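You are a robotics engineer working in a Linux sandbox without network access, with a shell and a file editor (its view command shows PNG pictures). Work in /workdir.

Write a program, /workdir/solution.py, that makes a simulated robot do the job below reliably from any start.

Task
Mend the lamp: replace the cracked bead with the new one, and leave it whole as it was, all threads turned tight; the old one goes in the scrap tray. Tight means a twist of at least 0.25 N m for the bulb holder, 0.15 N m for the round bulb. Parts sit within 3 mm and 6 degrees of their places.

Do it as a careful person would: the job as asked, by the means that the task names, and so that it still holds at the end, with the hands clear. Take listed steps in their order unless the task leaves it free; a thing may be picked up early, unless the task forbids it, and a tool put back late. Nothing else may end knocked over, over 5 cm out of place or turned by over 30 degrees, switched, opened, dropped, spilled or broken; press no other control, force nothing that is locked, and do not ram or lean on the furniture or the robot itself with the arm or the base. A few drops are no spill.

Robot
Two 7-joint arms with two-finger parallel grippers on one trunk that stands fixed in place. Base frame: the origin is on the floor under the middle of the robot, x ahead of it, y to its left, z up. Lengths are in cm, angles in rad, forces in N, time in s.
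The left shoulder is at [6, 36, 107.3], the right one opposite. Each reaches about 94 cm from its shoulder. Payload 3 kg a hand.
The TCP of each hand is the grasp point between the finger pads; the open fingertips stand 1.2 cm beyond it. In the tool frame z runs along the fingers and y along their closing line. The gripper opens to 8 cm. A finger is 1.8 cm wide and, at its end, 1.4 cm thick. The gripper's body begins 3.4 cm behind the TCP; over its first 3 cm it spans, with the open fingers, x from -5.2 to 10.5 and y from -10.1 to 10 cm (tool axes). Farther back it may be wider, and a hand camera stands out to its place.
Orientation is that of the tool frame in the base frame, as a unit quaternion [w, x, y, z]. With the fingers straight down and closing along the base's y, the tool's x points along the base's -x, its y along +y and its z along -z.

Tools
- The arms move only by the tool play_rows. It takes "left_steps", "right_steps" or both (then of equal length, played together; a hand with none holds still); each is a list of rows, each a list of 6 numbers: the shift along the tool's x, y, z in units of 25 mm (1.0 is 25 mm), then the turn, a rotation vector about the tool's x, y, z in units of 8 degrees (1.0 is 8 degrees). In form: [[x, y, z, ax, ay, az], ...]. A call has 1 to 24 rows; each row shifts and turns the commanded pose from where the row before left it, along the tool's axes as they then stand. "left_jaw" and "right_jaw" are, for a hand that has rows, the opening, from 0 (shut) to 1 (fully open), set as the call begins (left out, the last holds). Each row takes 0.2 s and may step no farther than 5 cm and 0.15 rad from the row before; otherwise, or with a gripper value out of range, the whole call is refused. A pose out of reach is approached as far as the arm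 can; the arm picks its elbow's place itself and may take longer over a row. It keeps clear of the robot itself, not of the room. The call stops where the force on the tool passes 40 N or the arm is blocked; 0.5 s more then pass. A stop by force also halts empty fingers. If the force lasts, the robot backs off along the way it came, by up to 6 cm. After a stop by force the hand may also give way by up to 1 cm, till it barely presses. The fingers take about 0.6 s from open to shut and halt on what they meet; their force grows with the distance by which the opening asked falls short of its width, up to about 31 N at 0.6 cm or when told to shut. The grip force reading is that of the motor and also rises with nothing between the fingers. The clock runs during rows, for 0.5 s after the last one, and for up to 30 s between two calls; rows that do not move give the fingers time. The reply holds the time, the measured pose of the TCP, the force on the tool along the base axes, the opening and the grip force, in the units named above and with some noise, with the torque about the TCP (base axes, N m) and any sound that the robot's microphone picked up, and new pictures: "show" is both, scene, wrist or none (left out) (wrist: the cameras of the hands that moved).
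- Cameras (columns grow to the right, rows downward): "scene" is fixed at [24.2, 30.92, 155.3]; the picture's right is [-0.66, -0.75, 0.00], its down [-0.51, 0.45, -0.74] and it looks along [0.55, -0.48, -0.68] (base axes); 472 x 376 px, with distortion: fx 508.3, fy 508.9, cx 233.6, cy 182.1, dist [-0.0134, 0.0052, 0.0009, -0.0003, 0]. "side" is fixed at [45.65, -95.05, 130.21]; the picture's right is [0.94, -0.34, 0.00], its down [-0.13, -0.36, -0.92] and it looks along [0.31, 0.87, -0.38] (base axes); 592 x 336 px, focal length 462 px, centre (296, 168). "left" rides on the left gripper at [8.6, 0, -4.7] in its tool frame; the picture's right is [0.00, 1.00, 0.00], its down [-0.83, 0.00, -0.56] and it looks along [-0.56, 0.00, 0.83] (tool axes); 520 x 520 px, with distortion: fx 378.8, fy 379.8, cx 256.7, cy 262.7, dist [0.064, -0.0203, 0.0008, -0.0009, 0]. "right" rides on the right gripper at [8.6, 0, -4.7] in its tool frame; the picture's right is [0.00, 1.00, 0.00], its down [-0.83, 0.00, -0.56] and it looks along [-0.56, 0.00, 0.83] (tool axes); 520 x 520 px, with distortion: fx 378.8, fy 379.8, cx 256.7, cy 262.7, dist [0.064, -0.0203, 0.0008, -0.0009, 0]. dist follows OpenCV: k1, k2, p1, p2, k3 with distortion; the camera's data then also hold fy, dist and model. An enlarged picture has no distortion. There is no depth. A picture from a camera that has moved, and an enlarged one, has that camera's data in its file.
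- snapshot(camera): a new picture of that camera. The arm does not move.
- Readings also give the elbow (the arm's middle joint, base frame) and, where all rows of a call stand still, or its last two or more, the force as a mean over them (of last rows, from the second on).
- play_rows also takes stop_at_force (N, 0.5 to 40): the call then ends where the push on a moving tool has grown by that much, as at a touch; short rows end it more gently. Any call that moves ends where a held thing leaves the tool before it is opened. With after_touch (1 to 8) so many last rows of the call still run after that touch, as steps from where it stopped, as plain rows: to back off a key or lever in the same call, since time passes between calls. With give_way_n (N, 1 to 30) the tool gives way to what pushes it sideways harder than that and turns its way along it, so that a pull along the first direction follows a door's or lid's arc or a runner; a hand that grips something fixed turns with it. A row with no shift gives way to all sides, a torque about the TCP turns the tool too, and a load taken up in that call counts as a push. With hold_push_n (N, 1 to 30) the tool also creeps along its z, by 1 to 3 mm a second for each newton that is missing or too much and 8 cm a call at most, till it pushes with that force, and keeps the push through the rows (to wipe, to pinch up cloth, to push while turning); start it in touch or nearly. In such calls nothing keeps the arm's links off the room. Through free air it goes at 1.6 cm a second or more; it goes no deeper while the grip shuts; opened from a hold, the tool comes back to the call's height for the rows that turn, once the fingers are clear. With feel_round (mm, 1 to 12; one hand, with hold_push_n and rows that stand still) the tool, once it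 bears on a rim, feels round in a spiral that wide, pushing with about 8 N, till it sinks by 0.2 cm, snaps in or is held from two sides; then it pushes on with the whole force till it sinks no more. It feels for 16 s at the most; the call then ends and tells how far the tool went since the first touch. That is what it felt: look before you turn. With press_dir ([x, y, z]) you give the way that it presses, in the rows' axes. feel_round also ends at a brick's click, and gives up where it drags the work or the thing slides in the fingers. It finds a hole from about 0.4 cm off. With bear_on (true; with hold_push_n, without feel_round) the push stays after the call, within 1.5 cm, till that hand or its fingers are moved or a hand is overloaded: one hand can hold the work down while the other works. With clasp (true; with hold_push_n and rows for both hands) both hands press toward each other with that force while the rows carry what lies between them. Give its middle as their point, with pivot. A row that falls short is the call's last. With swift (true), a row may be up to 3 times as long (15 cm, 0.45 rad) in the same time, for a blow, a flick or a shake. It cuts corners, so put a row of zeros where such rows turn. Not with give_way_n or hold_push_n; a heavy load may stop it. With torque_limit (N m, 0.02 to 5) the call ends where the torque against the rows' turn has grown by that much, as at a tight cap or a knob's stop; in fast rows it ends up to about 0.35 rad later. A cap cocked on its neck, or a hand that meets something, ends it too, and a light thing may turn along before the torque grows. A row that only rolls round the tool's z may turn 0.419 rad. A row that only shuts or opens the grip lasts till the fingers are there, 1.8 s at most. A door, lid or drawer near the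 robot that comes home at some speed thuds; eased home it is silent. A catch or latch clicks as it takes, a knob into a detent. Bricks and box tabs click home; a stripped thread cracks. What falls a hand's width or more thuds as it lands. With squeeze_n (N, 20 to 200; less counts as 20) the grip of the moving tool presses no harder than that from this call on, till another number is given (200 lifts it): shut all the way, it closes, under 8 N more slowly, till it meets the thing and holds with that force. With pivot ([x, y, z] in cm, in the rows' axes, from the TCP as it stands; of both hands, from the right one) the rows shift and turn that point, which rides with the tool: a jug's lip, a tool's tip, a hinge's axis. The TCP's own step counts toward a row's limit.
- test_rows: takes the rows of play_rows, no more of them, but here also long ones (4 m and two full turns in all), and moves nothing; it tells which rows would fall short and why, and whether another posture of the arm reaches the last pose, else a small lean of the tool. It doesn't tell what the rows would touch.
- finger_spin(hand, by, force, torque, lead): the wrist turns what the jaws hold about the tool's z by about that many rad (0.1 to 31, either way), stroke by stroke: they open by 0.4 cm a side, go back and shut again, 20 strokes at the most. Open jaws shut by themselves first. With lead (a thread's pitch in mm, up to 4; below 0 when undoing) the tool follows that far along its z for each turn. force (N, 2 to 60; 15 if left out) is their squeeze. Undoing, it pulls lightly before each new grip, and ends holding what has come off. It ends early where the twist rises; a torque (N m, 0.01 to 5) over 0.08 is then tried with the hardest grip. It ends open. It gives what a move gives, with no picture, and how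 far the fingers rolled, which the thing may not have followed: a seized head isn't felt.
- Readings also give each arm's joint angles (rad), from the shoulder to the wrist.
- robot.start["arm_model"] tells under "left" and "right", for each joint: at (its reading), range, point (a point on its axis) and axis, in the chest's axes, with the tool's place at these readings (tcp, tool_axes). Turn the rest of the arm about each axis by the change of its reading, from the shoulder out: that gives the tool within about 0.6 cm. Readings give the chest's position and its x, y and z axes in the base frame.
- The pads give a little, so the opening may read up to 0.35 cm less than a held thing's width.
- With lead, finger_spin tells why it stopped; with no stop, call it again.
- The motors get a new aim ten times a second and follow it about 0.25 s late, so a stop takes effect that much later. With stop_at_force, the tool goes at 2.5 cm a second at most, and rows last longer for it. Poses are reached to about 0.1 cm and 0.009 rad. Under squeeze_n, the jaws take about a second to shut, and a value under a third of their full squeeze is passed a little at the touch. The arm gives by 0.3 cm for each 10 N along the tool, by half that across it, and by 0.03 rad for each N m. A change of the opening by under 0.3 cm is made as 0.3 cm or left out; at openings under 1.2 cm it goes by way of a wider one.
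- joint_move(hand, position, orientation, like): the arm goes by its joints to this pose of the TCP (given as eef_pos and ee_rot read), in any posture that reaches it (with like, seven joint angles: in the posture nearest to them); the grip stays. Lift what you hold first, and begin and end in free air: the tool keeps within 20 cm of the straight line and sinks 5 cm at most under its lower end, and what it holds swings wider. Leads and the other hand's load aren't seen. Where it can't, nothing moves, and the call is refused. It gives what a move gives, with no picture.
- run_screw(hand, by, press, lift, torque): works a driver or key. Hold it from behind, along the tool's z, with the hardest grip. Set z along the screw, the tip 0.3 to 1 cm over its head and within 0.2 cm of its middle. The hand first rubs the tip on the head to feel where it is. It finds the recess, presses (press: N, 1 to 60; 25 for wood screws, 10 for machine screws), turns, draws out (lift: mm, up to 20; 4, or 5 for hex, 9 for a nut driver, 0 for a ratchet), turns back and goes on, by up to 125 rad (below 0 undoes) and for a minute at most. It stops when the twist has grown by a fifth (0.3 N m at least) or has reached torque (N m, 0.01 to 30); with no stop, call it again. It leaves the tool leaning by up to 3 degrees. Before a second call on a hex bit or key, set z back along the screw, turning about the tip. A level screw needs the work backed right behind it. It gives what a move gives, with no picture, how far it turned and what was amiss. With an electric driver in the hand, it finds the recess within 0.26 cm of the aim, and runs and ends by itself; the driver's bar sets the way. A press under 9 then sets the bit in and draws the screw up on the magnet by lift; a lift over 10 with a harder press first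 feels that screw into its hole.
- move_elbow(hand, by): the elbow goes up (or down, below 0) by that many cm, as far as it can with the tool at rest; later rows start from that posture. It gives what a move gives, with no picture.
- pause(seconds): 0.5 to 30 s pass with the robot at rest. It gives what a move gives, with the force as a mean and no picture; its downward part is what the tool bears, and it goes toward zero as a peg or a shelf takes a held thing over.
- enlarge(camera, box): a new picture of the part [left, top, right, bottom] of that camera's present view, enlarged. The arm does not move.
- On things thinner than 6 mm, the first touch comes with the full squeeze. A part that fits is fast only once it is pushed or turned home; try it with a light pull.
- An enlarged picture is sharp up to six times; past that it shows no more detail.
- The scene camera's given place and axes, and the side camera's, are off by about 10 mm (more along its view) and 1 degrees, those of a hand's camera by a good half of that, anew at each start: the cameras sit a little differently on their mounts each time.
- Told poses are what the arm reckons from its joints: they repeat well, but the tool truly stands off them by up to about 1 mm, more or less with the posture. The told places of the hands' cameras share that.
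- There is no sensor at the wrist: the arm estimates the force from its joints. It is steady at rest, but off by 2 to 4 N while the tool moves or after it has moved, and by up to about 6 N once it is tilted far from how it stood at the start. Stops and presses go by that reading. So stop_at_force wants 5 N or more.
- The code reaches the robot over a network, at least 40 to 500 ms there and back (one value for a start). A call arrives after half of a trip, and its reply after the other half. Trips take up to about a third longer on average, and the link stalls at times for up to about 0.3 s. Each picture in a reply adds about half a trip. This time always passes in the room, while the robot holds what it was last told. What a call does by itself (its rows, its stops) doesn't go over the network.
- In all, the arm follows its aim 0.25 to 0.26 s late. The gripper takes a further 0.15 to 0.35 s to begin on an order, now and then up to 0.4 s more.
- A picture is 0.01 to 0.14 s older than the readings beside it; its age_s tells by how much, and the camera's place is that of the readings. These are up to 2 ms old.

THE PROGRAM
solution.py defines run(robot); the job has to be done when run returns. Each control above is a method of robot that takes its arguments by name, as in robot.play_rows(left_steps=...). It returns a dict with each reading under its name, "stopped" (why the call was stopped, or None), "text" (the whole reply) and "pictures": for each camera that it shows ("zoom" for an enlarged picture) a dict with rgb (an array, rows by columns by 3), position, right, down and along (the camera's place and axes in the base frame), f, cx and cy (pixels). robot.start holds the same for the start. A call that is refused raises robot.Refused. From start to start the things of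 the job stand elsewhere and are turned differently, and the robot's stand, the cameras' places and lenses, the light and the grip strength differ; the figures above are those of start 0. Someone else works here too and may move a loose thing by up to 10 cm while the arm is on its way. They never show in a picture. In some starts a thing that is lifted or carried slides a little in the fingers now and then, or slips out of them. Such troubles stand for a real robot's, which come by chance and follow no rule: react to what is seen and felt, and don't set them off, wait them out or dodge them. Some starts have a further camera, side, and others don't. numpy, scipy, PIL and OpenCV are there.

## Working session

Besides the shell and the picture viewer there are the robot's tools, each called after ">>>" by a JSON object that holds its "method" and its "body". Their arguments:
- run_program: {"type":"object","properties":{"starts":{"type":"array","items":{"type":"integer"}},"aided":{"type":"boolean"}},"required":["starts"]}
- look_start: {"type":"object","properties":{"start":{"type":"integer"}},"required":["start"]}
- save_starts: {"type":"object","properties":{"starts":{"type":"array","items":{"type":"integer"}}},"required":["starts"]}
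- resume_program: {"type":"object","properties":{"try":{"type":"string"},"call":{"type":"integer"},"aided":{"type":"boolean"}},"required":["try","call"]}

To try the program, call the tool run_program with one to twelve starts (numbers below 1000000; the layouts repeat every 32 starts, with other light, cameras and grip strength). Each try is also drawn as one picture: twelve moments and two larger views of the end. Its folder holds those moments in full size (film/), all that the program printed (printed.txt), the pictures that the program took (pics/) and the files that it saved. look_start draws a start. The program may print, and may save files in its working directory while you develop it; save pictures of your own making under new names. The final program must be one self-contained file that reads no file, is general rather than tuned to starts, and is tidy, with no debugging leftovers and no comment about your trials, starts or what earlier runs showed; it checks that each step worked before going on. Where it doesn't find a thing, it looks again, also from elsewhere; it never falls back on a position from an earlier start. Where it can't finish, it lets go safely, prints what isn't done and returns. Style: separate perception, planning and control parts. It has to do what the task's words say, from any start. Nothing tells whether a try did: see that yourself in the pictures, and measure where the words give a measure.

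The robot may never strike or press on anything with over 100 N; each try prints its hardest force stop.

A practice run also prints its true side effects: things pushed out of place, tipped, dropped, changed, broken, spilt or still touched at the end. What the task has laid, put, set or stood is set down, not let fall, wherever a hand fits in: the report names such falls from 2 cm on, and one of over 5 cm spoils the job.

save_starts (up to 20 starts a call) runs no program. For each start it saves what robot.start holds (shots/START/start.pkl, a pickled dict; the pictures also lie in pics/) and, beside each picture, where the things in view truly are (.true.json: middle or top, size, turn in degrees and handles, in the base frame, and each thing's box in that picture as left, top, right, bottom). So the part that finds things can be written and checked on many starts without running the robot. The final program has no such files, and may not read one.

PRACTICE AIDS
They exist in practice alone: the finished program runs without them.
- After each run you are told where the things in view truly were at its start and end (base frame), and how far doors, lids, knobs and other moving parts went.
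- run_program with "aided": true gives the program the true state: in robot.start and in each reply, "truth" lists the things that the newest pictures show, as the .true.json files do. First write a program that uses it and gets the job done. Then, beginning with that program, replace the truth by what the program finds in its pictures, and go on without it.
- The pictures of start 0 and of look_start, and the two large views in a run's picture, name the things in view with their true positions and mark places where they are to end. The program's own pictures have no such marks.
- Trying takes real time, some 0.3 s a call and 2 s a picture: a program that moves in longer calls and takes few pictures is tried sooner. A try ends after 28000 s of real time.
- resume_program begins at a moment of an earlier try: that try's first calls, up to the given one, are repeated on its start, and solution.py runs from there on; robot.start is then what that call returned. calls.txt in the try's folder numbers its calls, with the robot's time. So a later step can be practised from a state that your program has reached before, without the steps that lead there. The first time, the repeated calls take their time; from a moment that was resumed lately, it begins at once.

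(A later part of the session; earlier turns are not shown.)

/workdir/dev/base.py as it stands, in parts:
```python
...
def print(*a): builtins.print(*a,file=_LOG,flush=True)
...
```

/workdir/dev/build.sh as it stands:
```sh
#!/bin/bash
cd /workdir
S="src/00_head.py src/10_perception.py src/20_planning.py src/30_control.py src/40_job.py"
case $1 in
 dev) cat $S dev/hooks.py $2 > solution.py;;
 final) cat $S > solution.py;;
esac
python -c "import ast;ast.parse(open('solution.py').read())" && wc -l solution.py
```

>>> {"method": "run_program", "body": {"starts": [18,25,3,20,21,22], "aided": true}}

```text
start 18: the program ran to its end; ended at 803 s after 425 calls; force stops 0; side effects: none; picture: runs/039_start18/film.png
truly, at the start (base frame, cm): marble lamp foot middle [70.4, -21.1, 80.5], turned -99.0 degrees; orange bead middle [70.2, -21.0, 77.9], turned -99.0 degrees; brass ring middle [70.2, -21.0, 80.1], turned -99.0 degrees; new bead middle [71.4, -4.4, 75.7], turned -36.0 degrees; brass ring middle [70.2, -21.0, 84.5], turned -99.0 degrees; black collar middle [70.2, -21.0, 85.6], turned -99.0 degrees; green enamel shade middle [70.2, -21.0, 89.1], turned -99.0 degrees; bulb holder middle [70.2, -21.0, 87.9], turned -99.0 degrees; round bulb middle [70.2, -21.0, 91.5], turned -99.0 degrees; cracked bead middle [70.2, -21.0, 82.3], turned -99.0 degrees; scrap top [88.5, -13.2, 74.4], turned 144.0 degrees; drying tea towel middle [68.9, 34.8, 118.6], its own corners [[69.4, 23.9, 106.8], [69.6, 45.9, 108.5], [68.3, 44.8, 107.4], [68.7, 22.9, 109.3]], 6% lying open; drying tea towel middle [77.0, 34.1, 95.2], its own corners [[78.3, 21.8, 85.4], [78.2, 44.2, 85.2], [76.4, 45.7, 84.1], [76.3, 23.3, 83.9]], 5% lying open
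truly, at the end (base frame, cm): marble lamp foot middle [70.8, -20.6, 80.5], turned -104.0 degrees; orange bead middle [70.6, -20.6, 77.9], turned -104.0 degrees; brass ring middle [70.6, -20.5, 80.1], turned -104.0 degrees; new bead middle [70.5, -20.6, 82.3], turned -113.0 degrees; brass ring middle [70.6, -20.6, 84.5], turned -102.0 degrees; black collar middle [70.6, -20.6, 85.6], turned -103.0 degrees; green enamel shade middle [70.6, -20.5, 89.1], turned 149.0 degrees; bulb holder middle [70.6, -20.6, 87.9], turned 155.0 degrees; round bulb middle [70.6, -20.6, 91.5], turned 155.0 degrees; cracked bead middle [87.6, -13.4, 76.1], turned 130.0 degrees; scrap top [88.5, -13.2, 74.4], turned 144.0 degrees; drying tea towel middle [68.9, 34.8, 118.6], its own corners [[69.4, 23.9, 106.8], [69.6, 45.9, 108.5], [68.3, 44.8, 107.4], [68.7, 22.9, 109.3]], 6% lying open
The lamp is mended, tight to 0.50 N m, and the cracked bead is in the scrap tray.

start 25: the program ran to its end; ended at 897 s after 457 calls; force stops 0; side effects: none; picture: runs/039_start25/film.png
truly, at the start (base frame, cm): marble lamp foot middle [62.8, 4.2, 80.5], turned -115.0 degrees; orange bead middle [62.7, 4.3, 77.9], turned -115.0 degrees; brass ring middle [62.7, 4.3, 80.1], turned -115.0 degrees; new bead middle [79.8, 12.2, 75.7], turned -67.0 degrees; brass ring middle [62.7, 4.3, 84.5], turned -115.0 degrees; black collar middle [62.7, 4.3, 85.6], turned -115.0 degrees; green enamel shade middle [62.7, 4.3, 89.1], turned -115.0 degrees; bulb holder middle [62.7, 4.3, 87.9], turned -115.0 degrees; round bulb middle [62.7, 4.3, 91.5], turned -115.0 degrees; cracked bead middle [62.7, 4.3, 82.3], turned -115.0 degrees; scrap top [86.3, -1.9, 74.4], turned -79.0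 degrees; drying tea towel middle [63.9, 54.8, 118.6], its own corners [[64.4, 43.9, 106.8], [64.6, 65.9, 108.5], [63.3, 64.8, 107.4], [63.7, 42.9, 109.3]], 6% lying open; drying tea towel middle [72.0, 54.1, 95.2], its own corners [[73.3, 41.8, 85.4], [73.2, 64.2, 85.2], [71.4, 65.7, 84.1], [71.3, 43.3, 83.9]], 5% lying open; silver valve middle [80.2, -34.7, 79.1], turned -90.0 degrees
truly, at the end (base frame, cm): marble lamp foot middle [63.6, 3.9, 80.5], turned -114.0 degrees; orange bead middle [63.4, 4.0, 77.9], turned -115.0 degrees; brass ring middle [63.4, 4.0, 80.1], turned -115.0 degrees; new bead middle [63.5, 4.0, 82.3], turned -109.0 degrees; brass ring middle [63.4, 4.0, 84.5], turned -169.0 degrees; black collar middle [63.4, 4.0, 85.6], turned -116.0 degrees; green enamel shade middle [63.5, 4.0, 89.1], turned 132.0 degrees; bulb holder middle [63.4, 4.0, 87.9], turned 137.0 degrees; round bulb middle [63.4, 4.0, 91.5], turned 137.0 degrees; cracked bead middle [86.2, -1.4, 76.1], turned 94.0 degrees; scrap top [86.3, -1.9, 74.4], turned -79.0 degrees; drying tea towel middle [63.9, 54.8, 118.6], its own corners [[64.4, 43.9, 106.8], [64.6, 65.9, 108.5], [63.3, 64.8, 107.4], [63.7, 42.9, 109.3]], 6% lying open; drying tea towel middle [72.0, 54.1, 95.2], its own corners [[73.3, 41.8, 85.4], [73.2, 64.2, 85.2], [71.4, 65.7, 84.1], [71.3, 43.3, 83.9]], 5% lying open
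Trouble with putting the ring on: the ring slipped out of the fingers.
The lamp is mended, tight to 0.52 N m, and the cracked bead is in the scrap tray.

start 3: the program ran to its end; ended at 831 s after 524 calls; force stops 0; side effects: none; picture: runs/039_start3/film.png
truly, at the start (base frame, cm): marble lamp foot middle [76.7, -24.4, 80.5], turned -94.0 degrees; orange bead middle [76.5, -24.4, 77.9], turned -94.0 degrees; brass ring middle [76.5, -24.4, 80.1], turned -94.0 degrees; new bead middle [68.8, -11.5, 75.7], turned 173.0 degrees; brass ring middle [76.5, -24.4, 84.5], turned -94.0 degrees; black collar middle [76.5, -24.4, 85.6], turned -94.0 degrees; green enamel shade middle [76.5, -24.4, 89.1], turned -94.0 degrees; bulb holder middle [76.5, -24.4, 87.9], turned -94.0 degrees; round bulb middle [76.5, -24.4, 91.5], turned -94.0 degrees; cracked bead middle [76.5, -24.4, 82.3], turned -94.0 degrees; scrap top [86.2, -6.7, 74.4], turned -73.0 degrees; drying tea towel middle [73.9, 34.8, 118.6], its own corners [[74.4, 23.9, 106.8], [74.6, 45.9, 108.5], [73.3, 44.8, 107.4], [73.7, 22.9, 109.3]], 6% lying open; drying tea towel middle [82.0, 34.1, 95.2], its own corners [[83.3, 21.8, 85.4], [83.2, 44.2, 85.2], [81.4, 45.7, 84.1], [81.3, 23.3, 83.9]], 5% lying open
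truly, at the end (base frame, cm): marble lamp foot middle [77.3, -24.5, 80.5], turned -98.0 degrees; orange bead middle [77.1, -24.5, 77.9], turned -98.0 degrees; brass ring middle [77.1, -24.5, 80.1], turned -98.0 degrees; new bead middle [77.0, -24.5, 82.3], turned 86.0 degrees; brass ring middle [77.1, -24.5, 84.5], turned -101.0 degrees; black collar middle [77.1, -24.5, 85.6], turned -73.0 degrees; green enamel shade middle [77.1, -24.5, 89.1], turned 139.0 degrees; bulb holder middle [77.1, -24.5, 87.9], turned 154.0 degrees; round bulb middle [77.1, -24.5, 91.5], turned 154.0 degrees; cracked bead middle [86.2, -6.5, 76.1], turned 143.0 degrees; scrap top [86.1, -6.7, 74.4], turned -73.0 degrees; drying tea towel middle [73.9, 34.8, 118.6], its own corners [[74.4, 23.9, 106.8], [74.6, 45.9, 108.5], [73.3, 44.8, 107.4], [73.7, 22.9, 109.3]], 6% lying open
Trouble with putting the collar on: the collar slipped out of the fingers.
The lamp is mended, tight to 0.77 N m, and the cracked bead is in the scrap tray.

start 20: the program ran to its end; ended at 835 s after 461 calls; force stops 0; side effects: none; picture: runs/039_start20/film.png
truly, at the start (base frame, cm): marble lamp foot middle [67.2, -1.1, 80.5], turned -58.0 degrees; orange bead middle [67.0, -1.2, 77.9], turned -58.0 degrees; brass ring middle [67.0, -1.2, 80.1], turned -58.0 degrees; new bead middle [81.1, 14.7, 75.7], turned -180.0 degrees; brass ring middle [67.0, -1.2, 84.5], turned -58.0 degrees; black collar middle [67.0, -1.2, 85.6], turned -58.0 degrees; green enamel shade middle [67.0, -1.2, 89.1], turned -58.0 degrees; bulb holder middle [67.0, -1.2, 87.9], turned -58.0 degrees; round bulb middle [67.0, -1.2, 91.5], turned -58.0 degrees; cracked bead middle [67.0, -1.2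, 82.3], turned -58.0 degrees; scrap top [83.2, 1.9, 74.4], turned -97.0 degrees; drying tea towel middle [63.9, 54.8, 118.6], its own corners [[64.4, 43.9, 106.8], [64.6, 65.9, 108.5], [63.3, 64.8, 107.4], [63.7, 42.9, 109.3]], 6% lying open; drying tea towel middle [72.0, 54.1, 95.2], its own corners [[73.3, 41.8, 85.4], [73.2, 64.2, 85.2], [71.4, 65.7, 84.1], [71.3, 43.3, 83.9]], 5% lying open
truly, at the end (base frame, cm): marble lamp foot middle [66.9, -0.6, 80.5], turned -56.0 degrees; orange bead middle [66.8, -0.7, 77.9], turned -57.0 degrees; brass ring middle [66.8, -0.7, 80.1], turned -56.0 degrees; new bead middle [66.8, -0.7, 82.3], turned 170.0 degrees; brass ring middle [66.8, -0.7, 84.5], turned -58.0 degrees; black collar middle [66.8, -0.8, 85.6], turned -62.0 degrees; green enamel shade middle [66.8, -0.7, 89.1], turned -171.0 degrees; bulb holder middle [66.8, -0.7, 87.9], turned -165.0 degrees; round bulb middle [66.8, -0.7, 91.5], turned -165.0 degrees; cracked bead middle [83.1, 1.8, 76.1], turned -156.0 degrees; scrap top [83.2, 1.9, 74.4], turned -97.0 degrees; drying tea towel middle [63.9, 54.8, 118.6], its own corners [[64.4, 43.9, 106.8], [64.6, 65.9, 108.5], [63.3, 64.8, 107.4], [63.7, 42.9, 109.3]], 6% lying open; drying tea towel middle [72.0, 54.1, 95.2], its own corners [[73.3, 41.8, 85.4], [73.2, 64.2, 85.2], [71.4, 65.7, 84.1], [71.3, 43.3, 83.9]], 5% lying open
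The lamp is mended, tight to 0.59 N m, and the cracked bead is in the scrap tray.

start 21: the program ran to its end; ended at 737 s after 418 calls; force stops 0; side effects: none; picture: runs/039_start21/film.png
truly, at the start (base frame, cm): marble lamp foot middle [71.6, -23.1, 80.5], turned -113.0 degrees; orange bead middle [71.5, -23.0, 77.9], turned -113.0 degrees; brass ring middle [71.5, -23.0, 80.1], turned -113.0 degrees; new bead middle [67.9, -0.1, 75.7], turned -159.0 degrees; brass ring middle [71.5, -23.0, 84.5], turned -113.0 degrees; black collar middle [71.5, -23.0, 85.6], turned -113.0 degrees; green enamel shade middle [71.5, -23.0, 89.1], turned -113.0 degrees; bulb holder middle [71.5, -23.0, 87.9], turned -113.0 degrees; round bulb middle [71.5, -23.0, 91.5], turned -113.0 degrees; cracked bead middle [71.5, -23.0, 82.3], turned -113.0 degrees; scrap top [86.6, -7.9, 74.4], turned 11.0 degrees
truly, at the end (base frame, cm): marble lamp foot middle [72.3, -22.8, 80.5], turned -120.0 degrees; orange bead middle [72.2, -22.7, 77.9], turned -120.0 degrees; brass ring middle [72.2, -22.8, 80.1], turned -121.0 degrees; new bead middle [72.1, -22.8, 82.3], turned 93.0 degrees; brass ring middle [72.2, -22.8, 84.5], turned -121.0 degrees; black collar middle [72.2, -22.8, 85.6], turned -115.0 degrees; green enamel shade middle [72.2, -22.8, 89.1], turned 139.0 degrees; bulb holder middle [72.2, -22.7, 87.9], turned 147.0 degrees; round bulb middle [72.2, -22.7, 91.5], turned 147.0 degrees; cracked bead middle [85.2, -8.4, 76.1], turned -33.0 degrees; scrap top [86.6, -8.1, 74.4], turned 11.0 degrees; drying tea towel middle [68.9, 39.8, 118.6], its own corners [[69.4, 28.9, 106.8], [69.6, 50.9, 108.5], [68.3, 49.8, 107.4], [68.7, 27.9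, 109.3]], 6% lying open
The lamp is mended, tight to 0.52 N m, and the cracked bead is in the scrap tray.

start 22: the program ran to its end; ended at 1006 s after 470 calls; force stops 0; side effects: none; picture: runs/039_start22/film.png
truly, at the start (base frame, cm): marble lamp foot middle [72.3, -4.3, 80.5], turned -87.0 degrees; orange bead middle [72.1, -4.4, 77.9], turned -87.0 degrees; brass ring middle [72.1, -4.4, 80.1], turned -87.0 degrees; new bead middle [67.0, 9.9, 75.7], turned 175.0 degrees; brass ring middle [72.1, -4.4, 84.5], turned -87.0 degrees; black collar middle [72.1, -4.4, 85.6], turned -87.0 degrees; green enamel shade middle [72.1, -4.4, 89.1], turned -87.0 degrees; bulb holder middle [72.1, -4.4, 87.9], turned -87.0 degrees; round bulb middle [72.1, -4.4, 91.5], turned -87.0 degrees; cracked bead middle [72.1, -4.4, 82.3], turned -87.0 degrees; scrap top [88.2, 0.6, 74.4], turned 15.0 degrees; drying tea towel middle [68.9, 49.8, 118.6], its own corners [[69.4, 38.9, 106.8], [69.6, 60.9, 108.5], [68.3, 59.8, 107.4], [68.7, 37.9, 109.3]], 6% lying open
truly, at the end (base frame, cm): marble lamp foot middle [72.5, -4.3, 80.5], turned -89.0 degrees; orange bead middle [72.3, -4.3, 77.9], turned -89.0 degrees; brass ring middle [72.4, -4.3, 80.1], turned -90.0 degrees; new bead middle [72.4, -4.3, 82.3], turned 149.0 degrees; brass ring middle [72.3, -4.3, 84.5], turned -86.0 degrees; black collar middle [72.3, -4.3, 85.6], turned -88.0 degrees; green enamel shade middle [72.3, -4.3, 89.1], turned 159.0 degrees; bulb holder middle [72.3, -4.3, 87.9], turned 166.0 degrees; round bulb middle [72.3, -4.3, 91.5], turned 166.0 degrees; cracked bead middle [88.5, 0.1, 76.1], turned 19.0 degrees; scrap top [88.2, 0.7, 74.4], turned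 15.0 degrees; drying tea towel middle [68.9, 49.8, 118.6], its own corners [[69.4, 38.9, 106.8], [69.6, 60.9, 108.5], [68.3, 59.8, 107.4], [68.7, 37.9, 109.3]], 6% lying open
The lamp is mended, tight to 0.47 N m, and the cracked bead is in the scrap tray.
```

```bash
cd /workdir; dev/build.sh final; awk 'length>120{print FILENAME": "FNR}' solution.py; grep -n -i -E "truth|DEV\.|open\(|start[0-9]|runs/|trial|TODO|debug" solution.py; python -m pyflakes solution.py 2>&1 | head; python -c "import solution; print('imports ok')"; diff <(cat bak/src_ctx9_start/*.py) solution.py | head -90; cp solution.py bak/final_v2.py
```

```text
1770 solution.py
python3.13: No module named pyflakes
imports ok
600c600
<         """Is the silhouette filled with the part's colour? Only the cracked bead has pale chips."""
---
>         """Is the silhouette filled with the part's colour? Only the cracked bead has pale chips and dark lines."""
607,608c607,614
<         chips = ndimage.binary_opening(inside & (view.mask('pale') > 0.5) & (view.hsv[..., 0] < 80))
<         return key.colour != 'teal' or (chips.sum() > 0.025 * inside.sum()) == (part is OLD_BEAD)
---
>         if key.colour != 'teal':
>             return True
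>         hue, _, value = cv2.split(view.hsv)
>         chips = ndimage.binary_opening(inside & (view.mask('pale') > 0.5) & (hue < 80))
>         if chips.sum() > 0.025 * inside.sum():
>             return part is OLD_BEAD
>         lines = ndimage.binary_erosion(inside, iterations=2) & (value < 0.7 * ndimage.grey_closing(value, 7))
>         return part is NEW_BEAD or lines.sum() > 0.007 * inside.sum()
732,733c738,739
<     one = [(x, y + out, 1.2, 0) for x in (-0.9, 0.9) for out in (0, 1.4)]
<     one += [(0, y + 1.0, -0.6, 1.1), (0, y + 1.3, -2.3, 1.3)]
---
>     one = [(x, y + out, 1.2, 0) for x in (-0.9, 0.9) for out in np.linspace(0, 1.4, 5)]
>     one += [(-0.9, y + 1.7, 0.2, 0), (0.9, y + 1.7, 0.2, 0), (0, y + 1.0, -0.6, 1.1), (0, y + 1.3, -2.3, 1.3)]
990,994c996
<         """The best pose that has the held part on a free spot which the given arms reach.
< 
<         The spot keeps its distance from each of the (point, distance) pairs that are to be avoided.
<         """
<         spots = [s for s in self.free_spots(arm.held, users) if all(apart(s, point) > far for point, far in avoid)]
---
>         """The best pose that has the held part on a free spot which the given arms reach."""
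996c998
<         for spot in spots[:60:5]:
---
>         for spot in self.free_spots(arm.held, users, avoid)[:60:5]:
1017,1018c1019,1023
<     def free_spots(self, part, arms):
<         """Free places on the table that these arms reach easily, the handiest first."""
---
>     def free_spots(self, part, arms, avoid=()):
>         """Free places on the table that these arms reach easily, the handiest first.
> 
>         As far as there is room, they keep their distance from the (point, distance) pairs that are to be avoided.
>         """
1035a1041,1043
>         for point, distance in avoid:
>             cost += 2 * np.maximum(distance - apart(spots, point), 0)
>             usable &= apart(spots, point) > distance / 3
1538c1546
<             avoid, before = [*avoid, (goal, 6)], early
---
>             avoid, before = [*avoid, (goal, 12)], early
1548,1549c1556,1559
<             if self.space.locate(arm, TRAY) and apart(scene.places[TRAY], planned) < 1.0:
<                 goal = shifted(plan.pose, (scene.places[TRAY] - planned)[:3])
---
>             stayed = self.space.locate(arm, TRAY)
>             error = scene.places[TRAY] - planned
>             if stayed and np.linalg.norm(error[:2]) < 1.0 and abs(np.sin(error[5])) < 0.1:
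>                 goal = shifted(plan.pose, error[:3])
1657c1667
<         """Look again for a lost part. It may have rolled under the shade, so a top that stands aside is moved."""
---
>         """Look again for a lost part. A small one may have rolled under the shade, so a top standing aside is moved."""
1659,1660c1669,1670
<         if top is not None and not fallen(top):
<             self.move_aside(self.right, TOP, [self.right], [(top, 12)])
---
>         if part in (RING, COLLAR) and top is not None and not fallen(top):
>             self.move_aside(self.right, TOP, [self.right], [(top, 15)])
```

```bash
cd /workdir; for s in 18 25 3 20 21 22; do echo "== $s"; grep -E "< discarding|spot view scrap|MOVED|^! " runs/039_start$s/log.txt | cut -c1-175 | tail -7; done
```

```text
== 18
< spot view scrap tray [ 70.19 -20.86  74.     0.     0.     0.  ] = False None  
< spot view scrap tray [ 70.07 -20.86  74.01   0.     0.     0.  ] = True [ 87.99 -12.79  74.     0.     0.     0.93] ERR [-0.51  0.41 -0.  ] tilt 0/None 
< discarding right = Plan([ 87.76 -12.67  76.82  -0.25  -0.5    3.02] m1.2)  cpu 1.8
< discarding right = Plan([ 87.77 -12.55  76.94  -0.25  -0.5    3.02] m1.2)  cpu 1.7
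< spot view scrap tray [ 87.99 -12.79  74.     0.     0.     0.93] = True [ 88.51 -13.08  73.94   0.    -0.     2.51] ERR [ 0.01  0.12 -0.06] tilt 0/None 
< discarding right = Plan([ 88.2  -13.09  76.84  -0.15  -0.54   3.21] m1.0)  cpu 1.8
< spot view scrap tray [ 88.51 -13.08  73.94   0.    -0.     2.51] = True [ 88.52 -13.06  73.94   0.    -0.     2.51] ERR [ 0.02  0.14 -0.06] tilt 0/None 
== 25
< discarding right = Plan([86.48 -1.67 77.95  0.28 -0.74  3.72] m1.9)  cpu 1.7
< discarding right = Plan([86.49 -1.65 77.48  0.28 -0.74  3.72] m1.5)  cpu 1.8
< spot view scrap tray [87.92 -1.07 74.    0.    0.    0.18] = True [86.47 -1.91 73.99  0.   -0.    1.76] ERR [ 0.17 -0.01 -0.01] tilt 0/None 
< discarding right = Plan([85.92 -1.78 77.01 -0.03 -0.79  2.89] m1.1)  cpu 1.7
< spot view scrap tray [86.47 -1.91 73.99  0.   -0.    1.76] = True [86.43 -1.9  73.97  0.   -0.    1.75] ERR [ 0.13 -0.   -0.03] tilt 0/None 
! put_on_rod Trouble the ring slipped out of the fingers
! mount Trouble the ring slipped out of the fingers
== 3
< spot view scrap tray [ 76.63 -24.44  74.06   0.     0.     0.  ] = True [86.32 -6.97 74.06  0.    0.    1.84] ERR [ 0.12 -0.27  0.06] tilt 0/None 
< discarding right = Plan([86.17 -7.04 76.93  0.14 -0.3  -0.23] m0.7)  cpu 1.6
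< discarding left = Plan([84.94 -6.25 78.01 -0.34 -0.71 -3.38] m-0.8)  cpu 1.6
< discarding right = Plan([85.97 -6.91 76.83 -0.08 -0.79  2.83] m1.1)  cpu 1.7
< spot view scrap tray [86.32 -6.97 74.06  0.    0.    1.84] = True [86.27 -6.72 74.02  0.   -0.    1.86] ERR [ 0.07 -0.02  0.02] tilt 0/None 
! put_on_rod Trouble the collar slipped out of the fingers
! mount Trouble the collar slipped out of the fingers
== 20
< spot view scrap tray [66.9  -1.13 74.02  0.    0.    0.  ] = True [83.28  2.06 74.02  0.    0.    1.44] ERR [0.08 0.16 0.02] tilt 0/None 
< discarding right = Plan([82.09  1.29 77.45  0.5  -0.25  3.91] m1.4)  cpu 1.7
< discarding right = Plan([83.09  1.9  77.02  0.38 -0.67  3.66] m0.6)  cpu 1.8
< spot view scrap tray [83.28  2.06 74.02  0.    0.    1.44] = True [83.1   2.05 73.99  0.    0.    1.45] ERR [-0.1   0.15 -0.01] tilt 0/None 
== 21
< spot view scrap tray [ 71.57 -23.05  74.02   0.     0.     0.  ] = True [86.7  -8.14 74.02  0.    0.    0.18] ERR [ 0.1  -0.24  0.02] tilt 0/None 
< discarding right = Plan([85.34 -8.44 77.45 -0.21 -0.48  2.73] m2.3)  cpu 1.7
< discarding right = Plan([85.33 -8.52 77.44 -0.21 -0.48  2.73] m2.3)  cpu 1.8
< spot view scrap tray [86.7  -8.14 74.02  0.    0.    0.18] = True [86.67 -7.92 73.96  0.    0.    0.19] ERR [ 0.07 -0.02 -0.04] tilt 0/None 
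== 22
< spot view scrap tray [72.09 -4.29 73.97  0.    0.    0.  ] = True [88.15  0.67 73.97  0.    0.    0.26] ERR [-0.05  0.07 -0.03] tilt 0/None 
< discarding right = Plan([86.78 -0.04 77.93  0.48 -0.6   3.82] m0.0)  cpu 1.7
< discarding left = Plan([86.73  1.3  77.93 -0.34 -0.69 -3.61] m0.9)  cpu 1.8
< discarding right = Plan([86.75 -0.01 77.93  0.43 -0.66  3.5 ] m0.0)  cpu 1.7
< discarding left = Plan([86.73  1.3  77.93 -0.34 -0.69 -3.61] m0.9)  cpu 1.7
< discarding left = Plan([86.81  1.35 77.92 -0.34 -0.69 -3.61] m1.0)  cpu 1.9
< spot view scrap tray [88.15  0.67 73.97  0.    0.    0.26] = True [88.27  0.51 74.05  0.    0.    0.25] ERR [ 0.07 -0.09  0.05] tilt 0/None 
```

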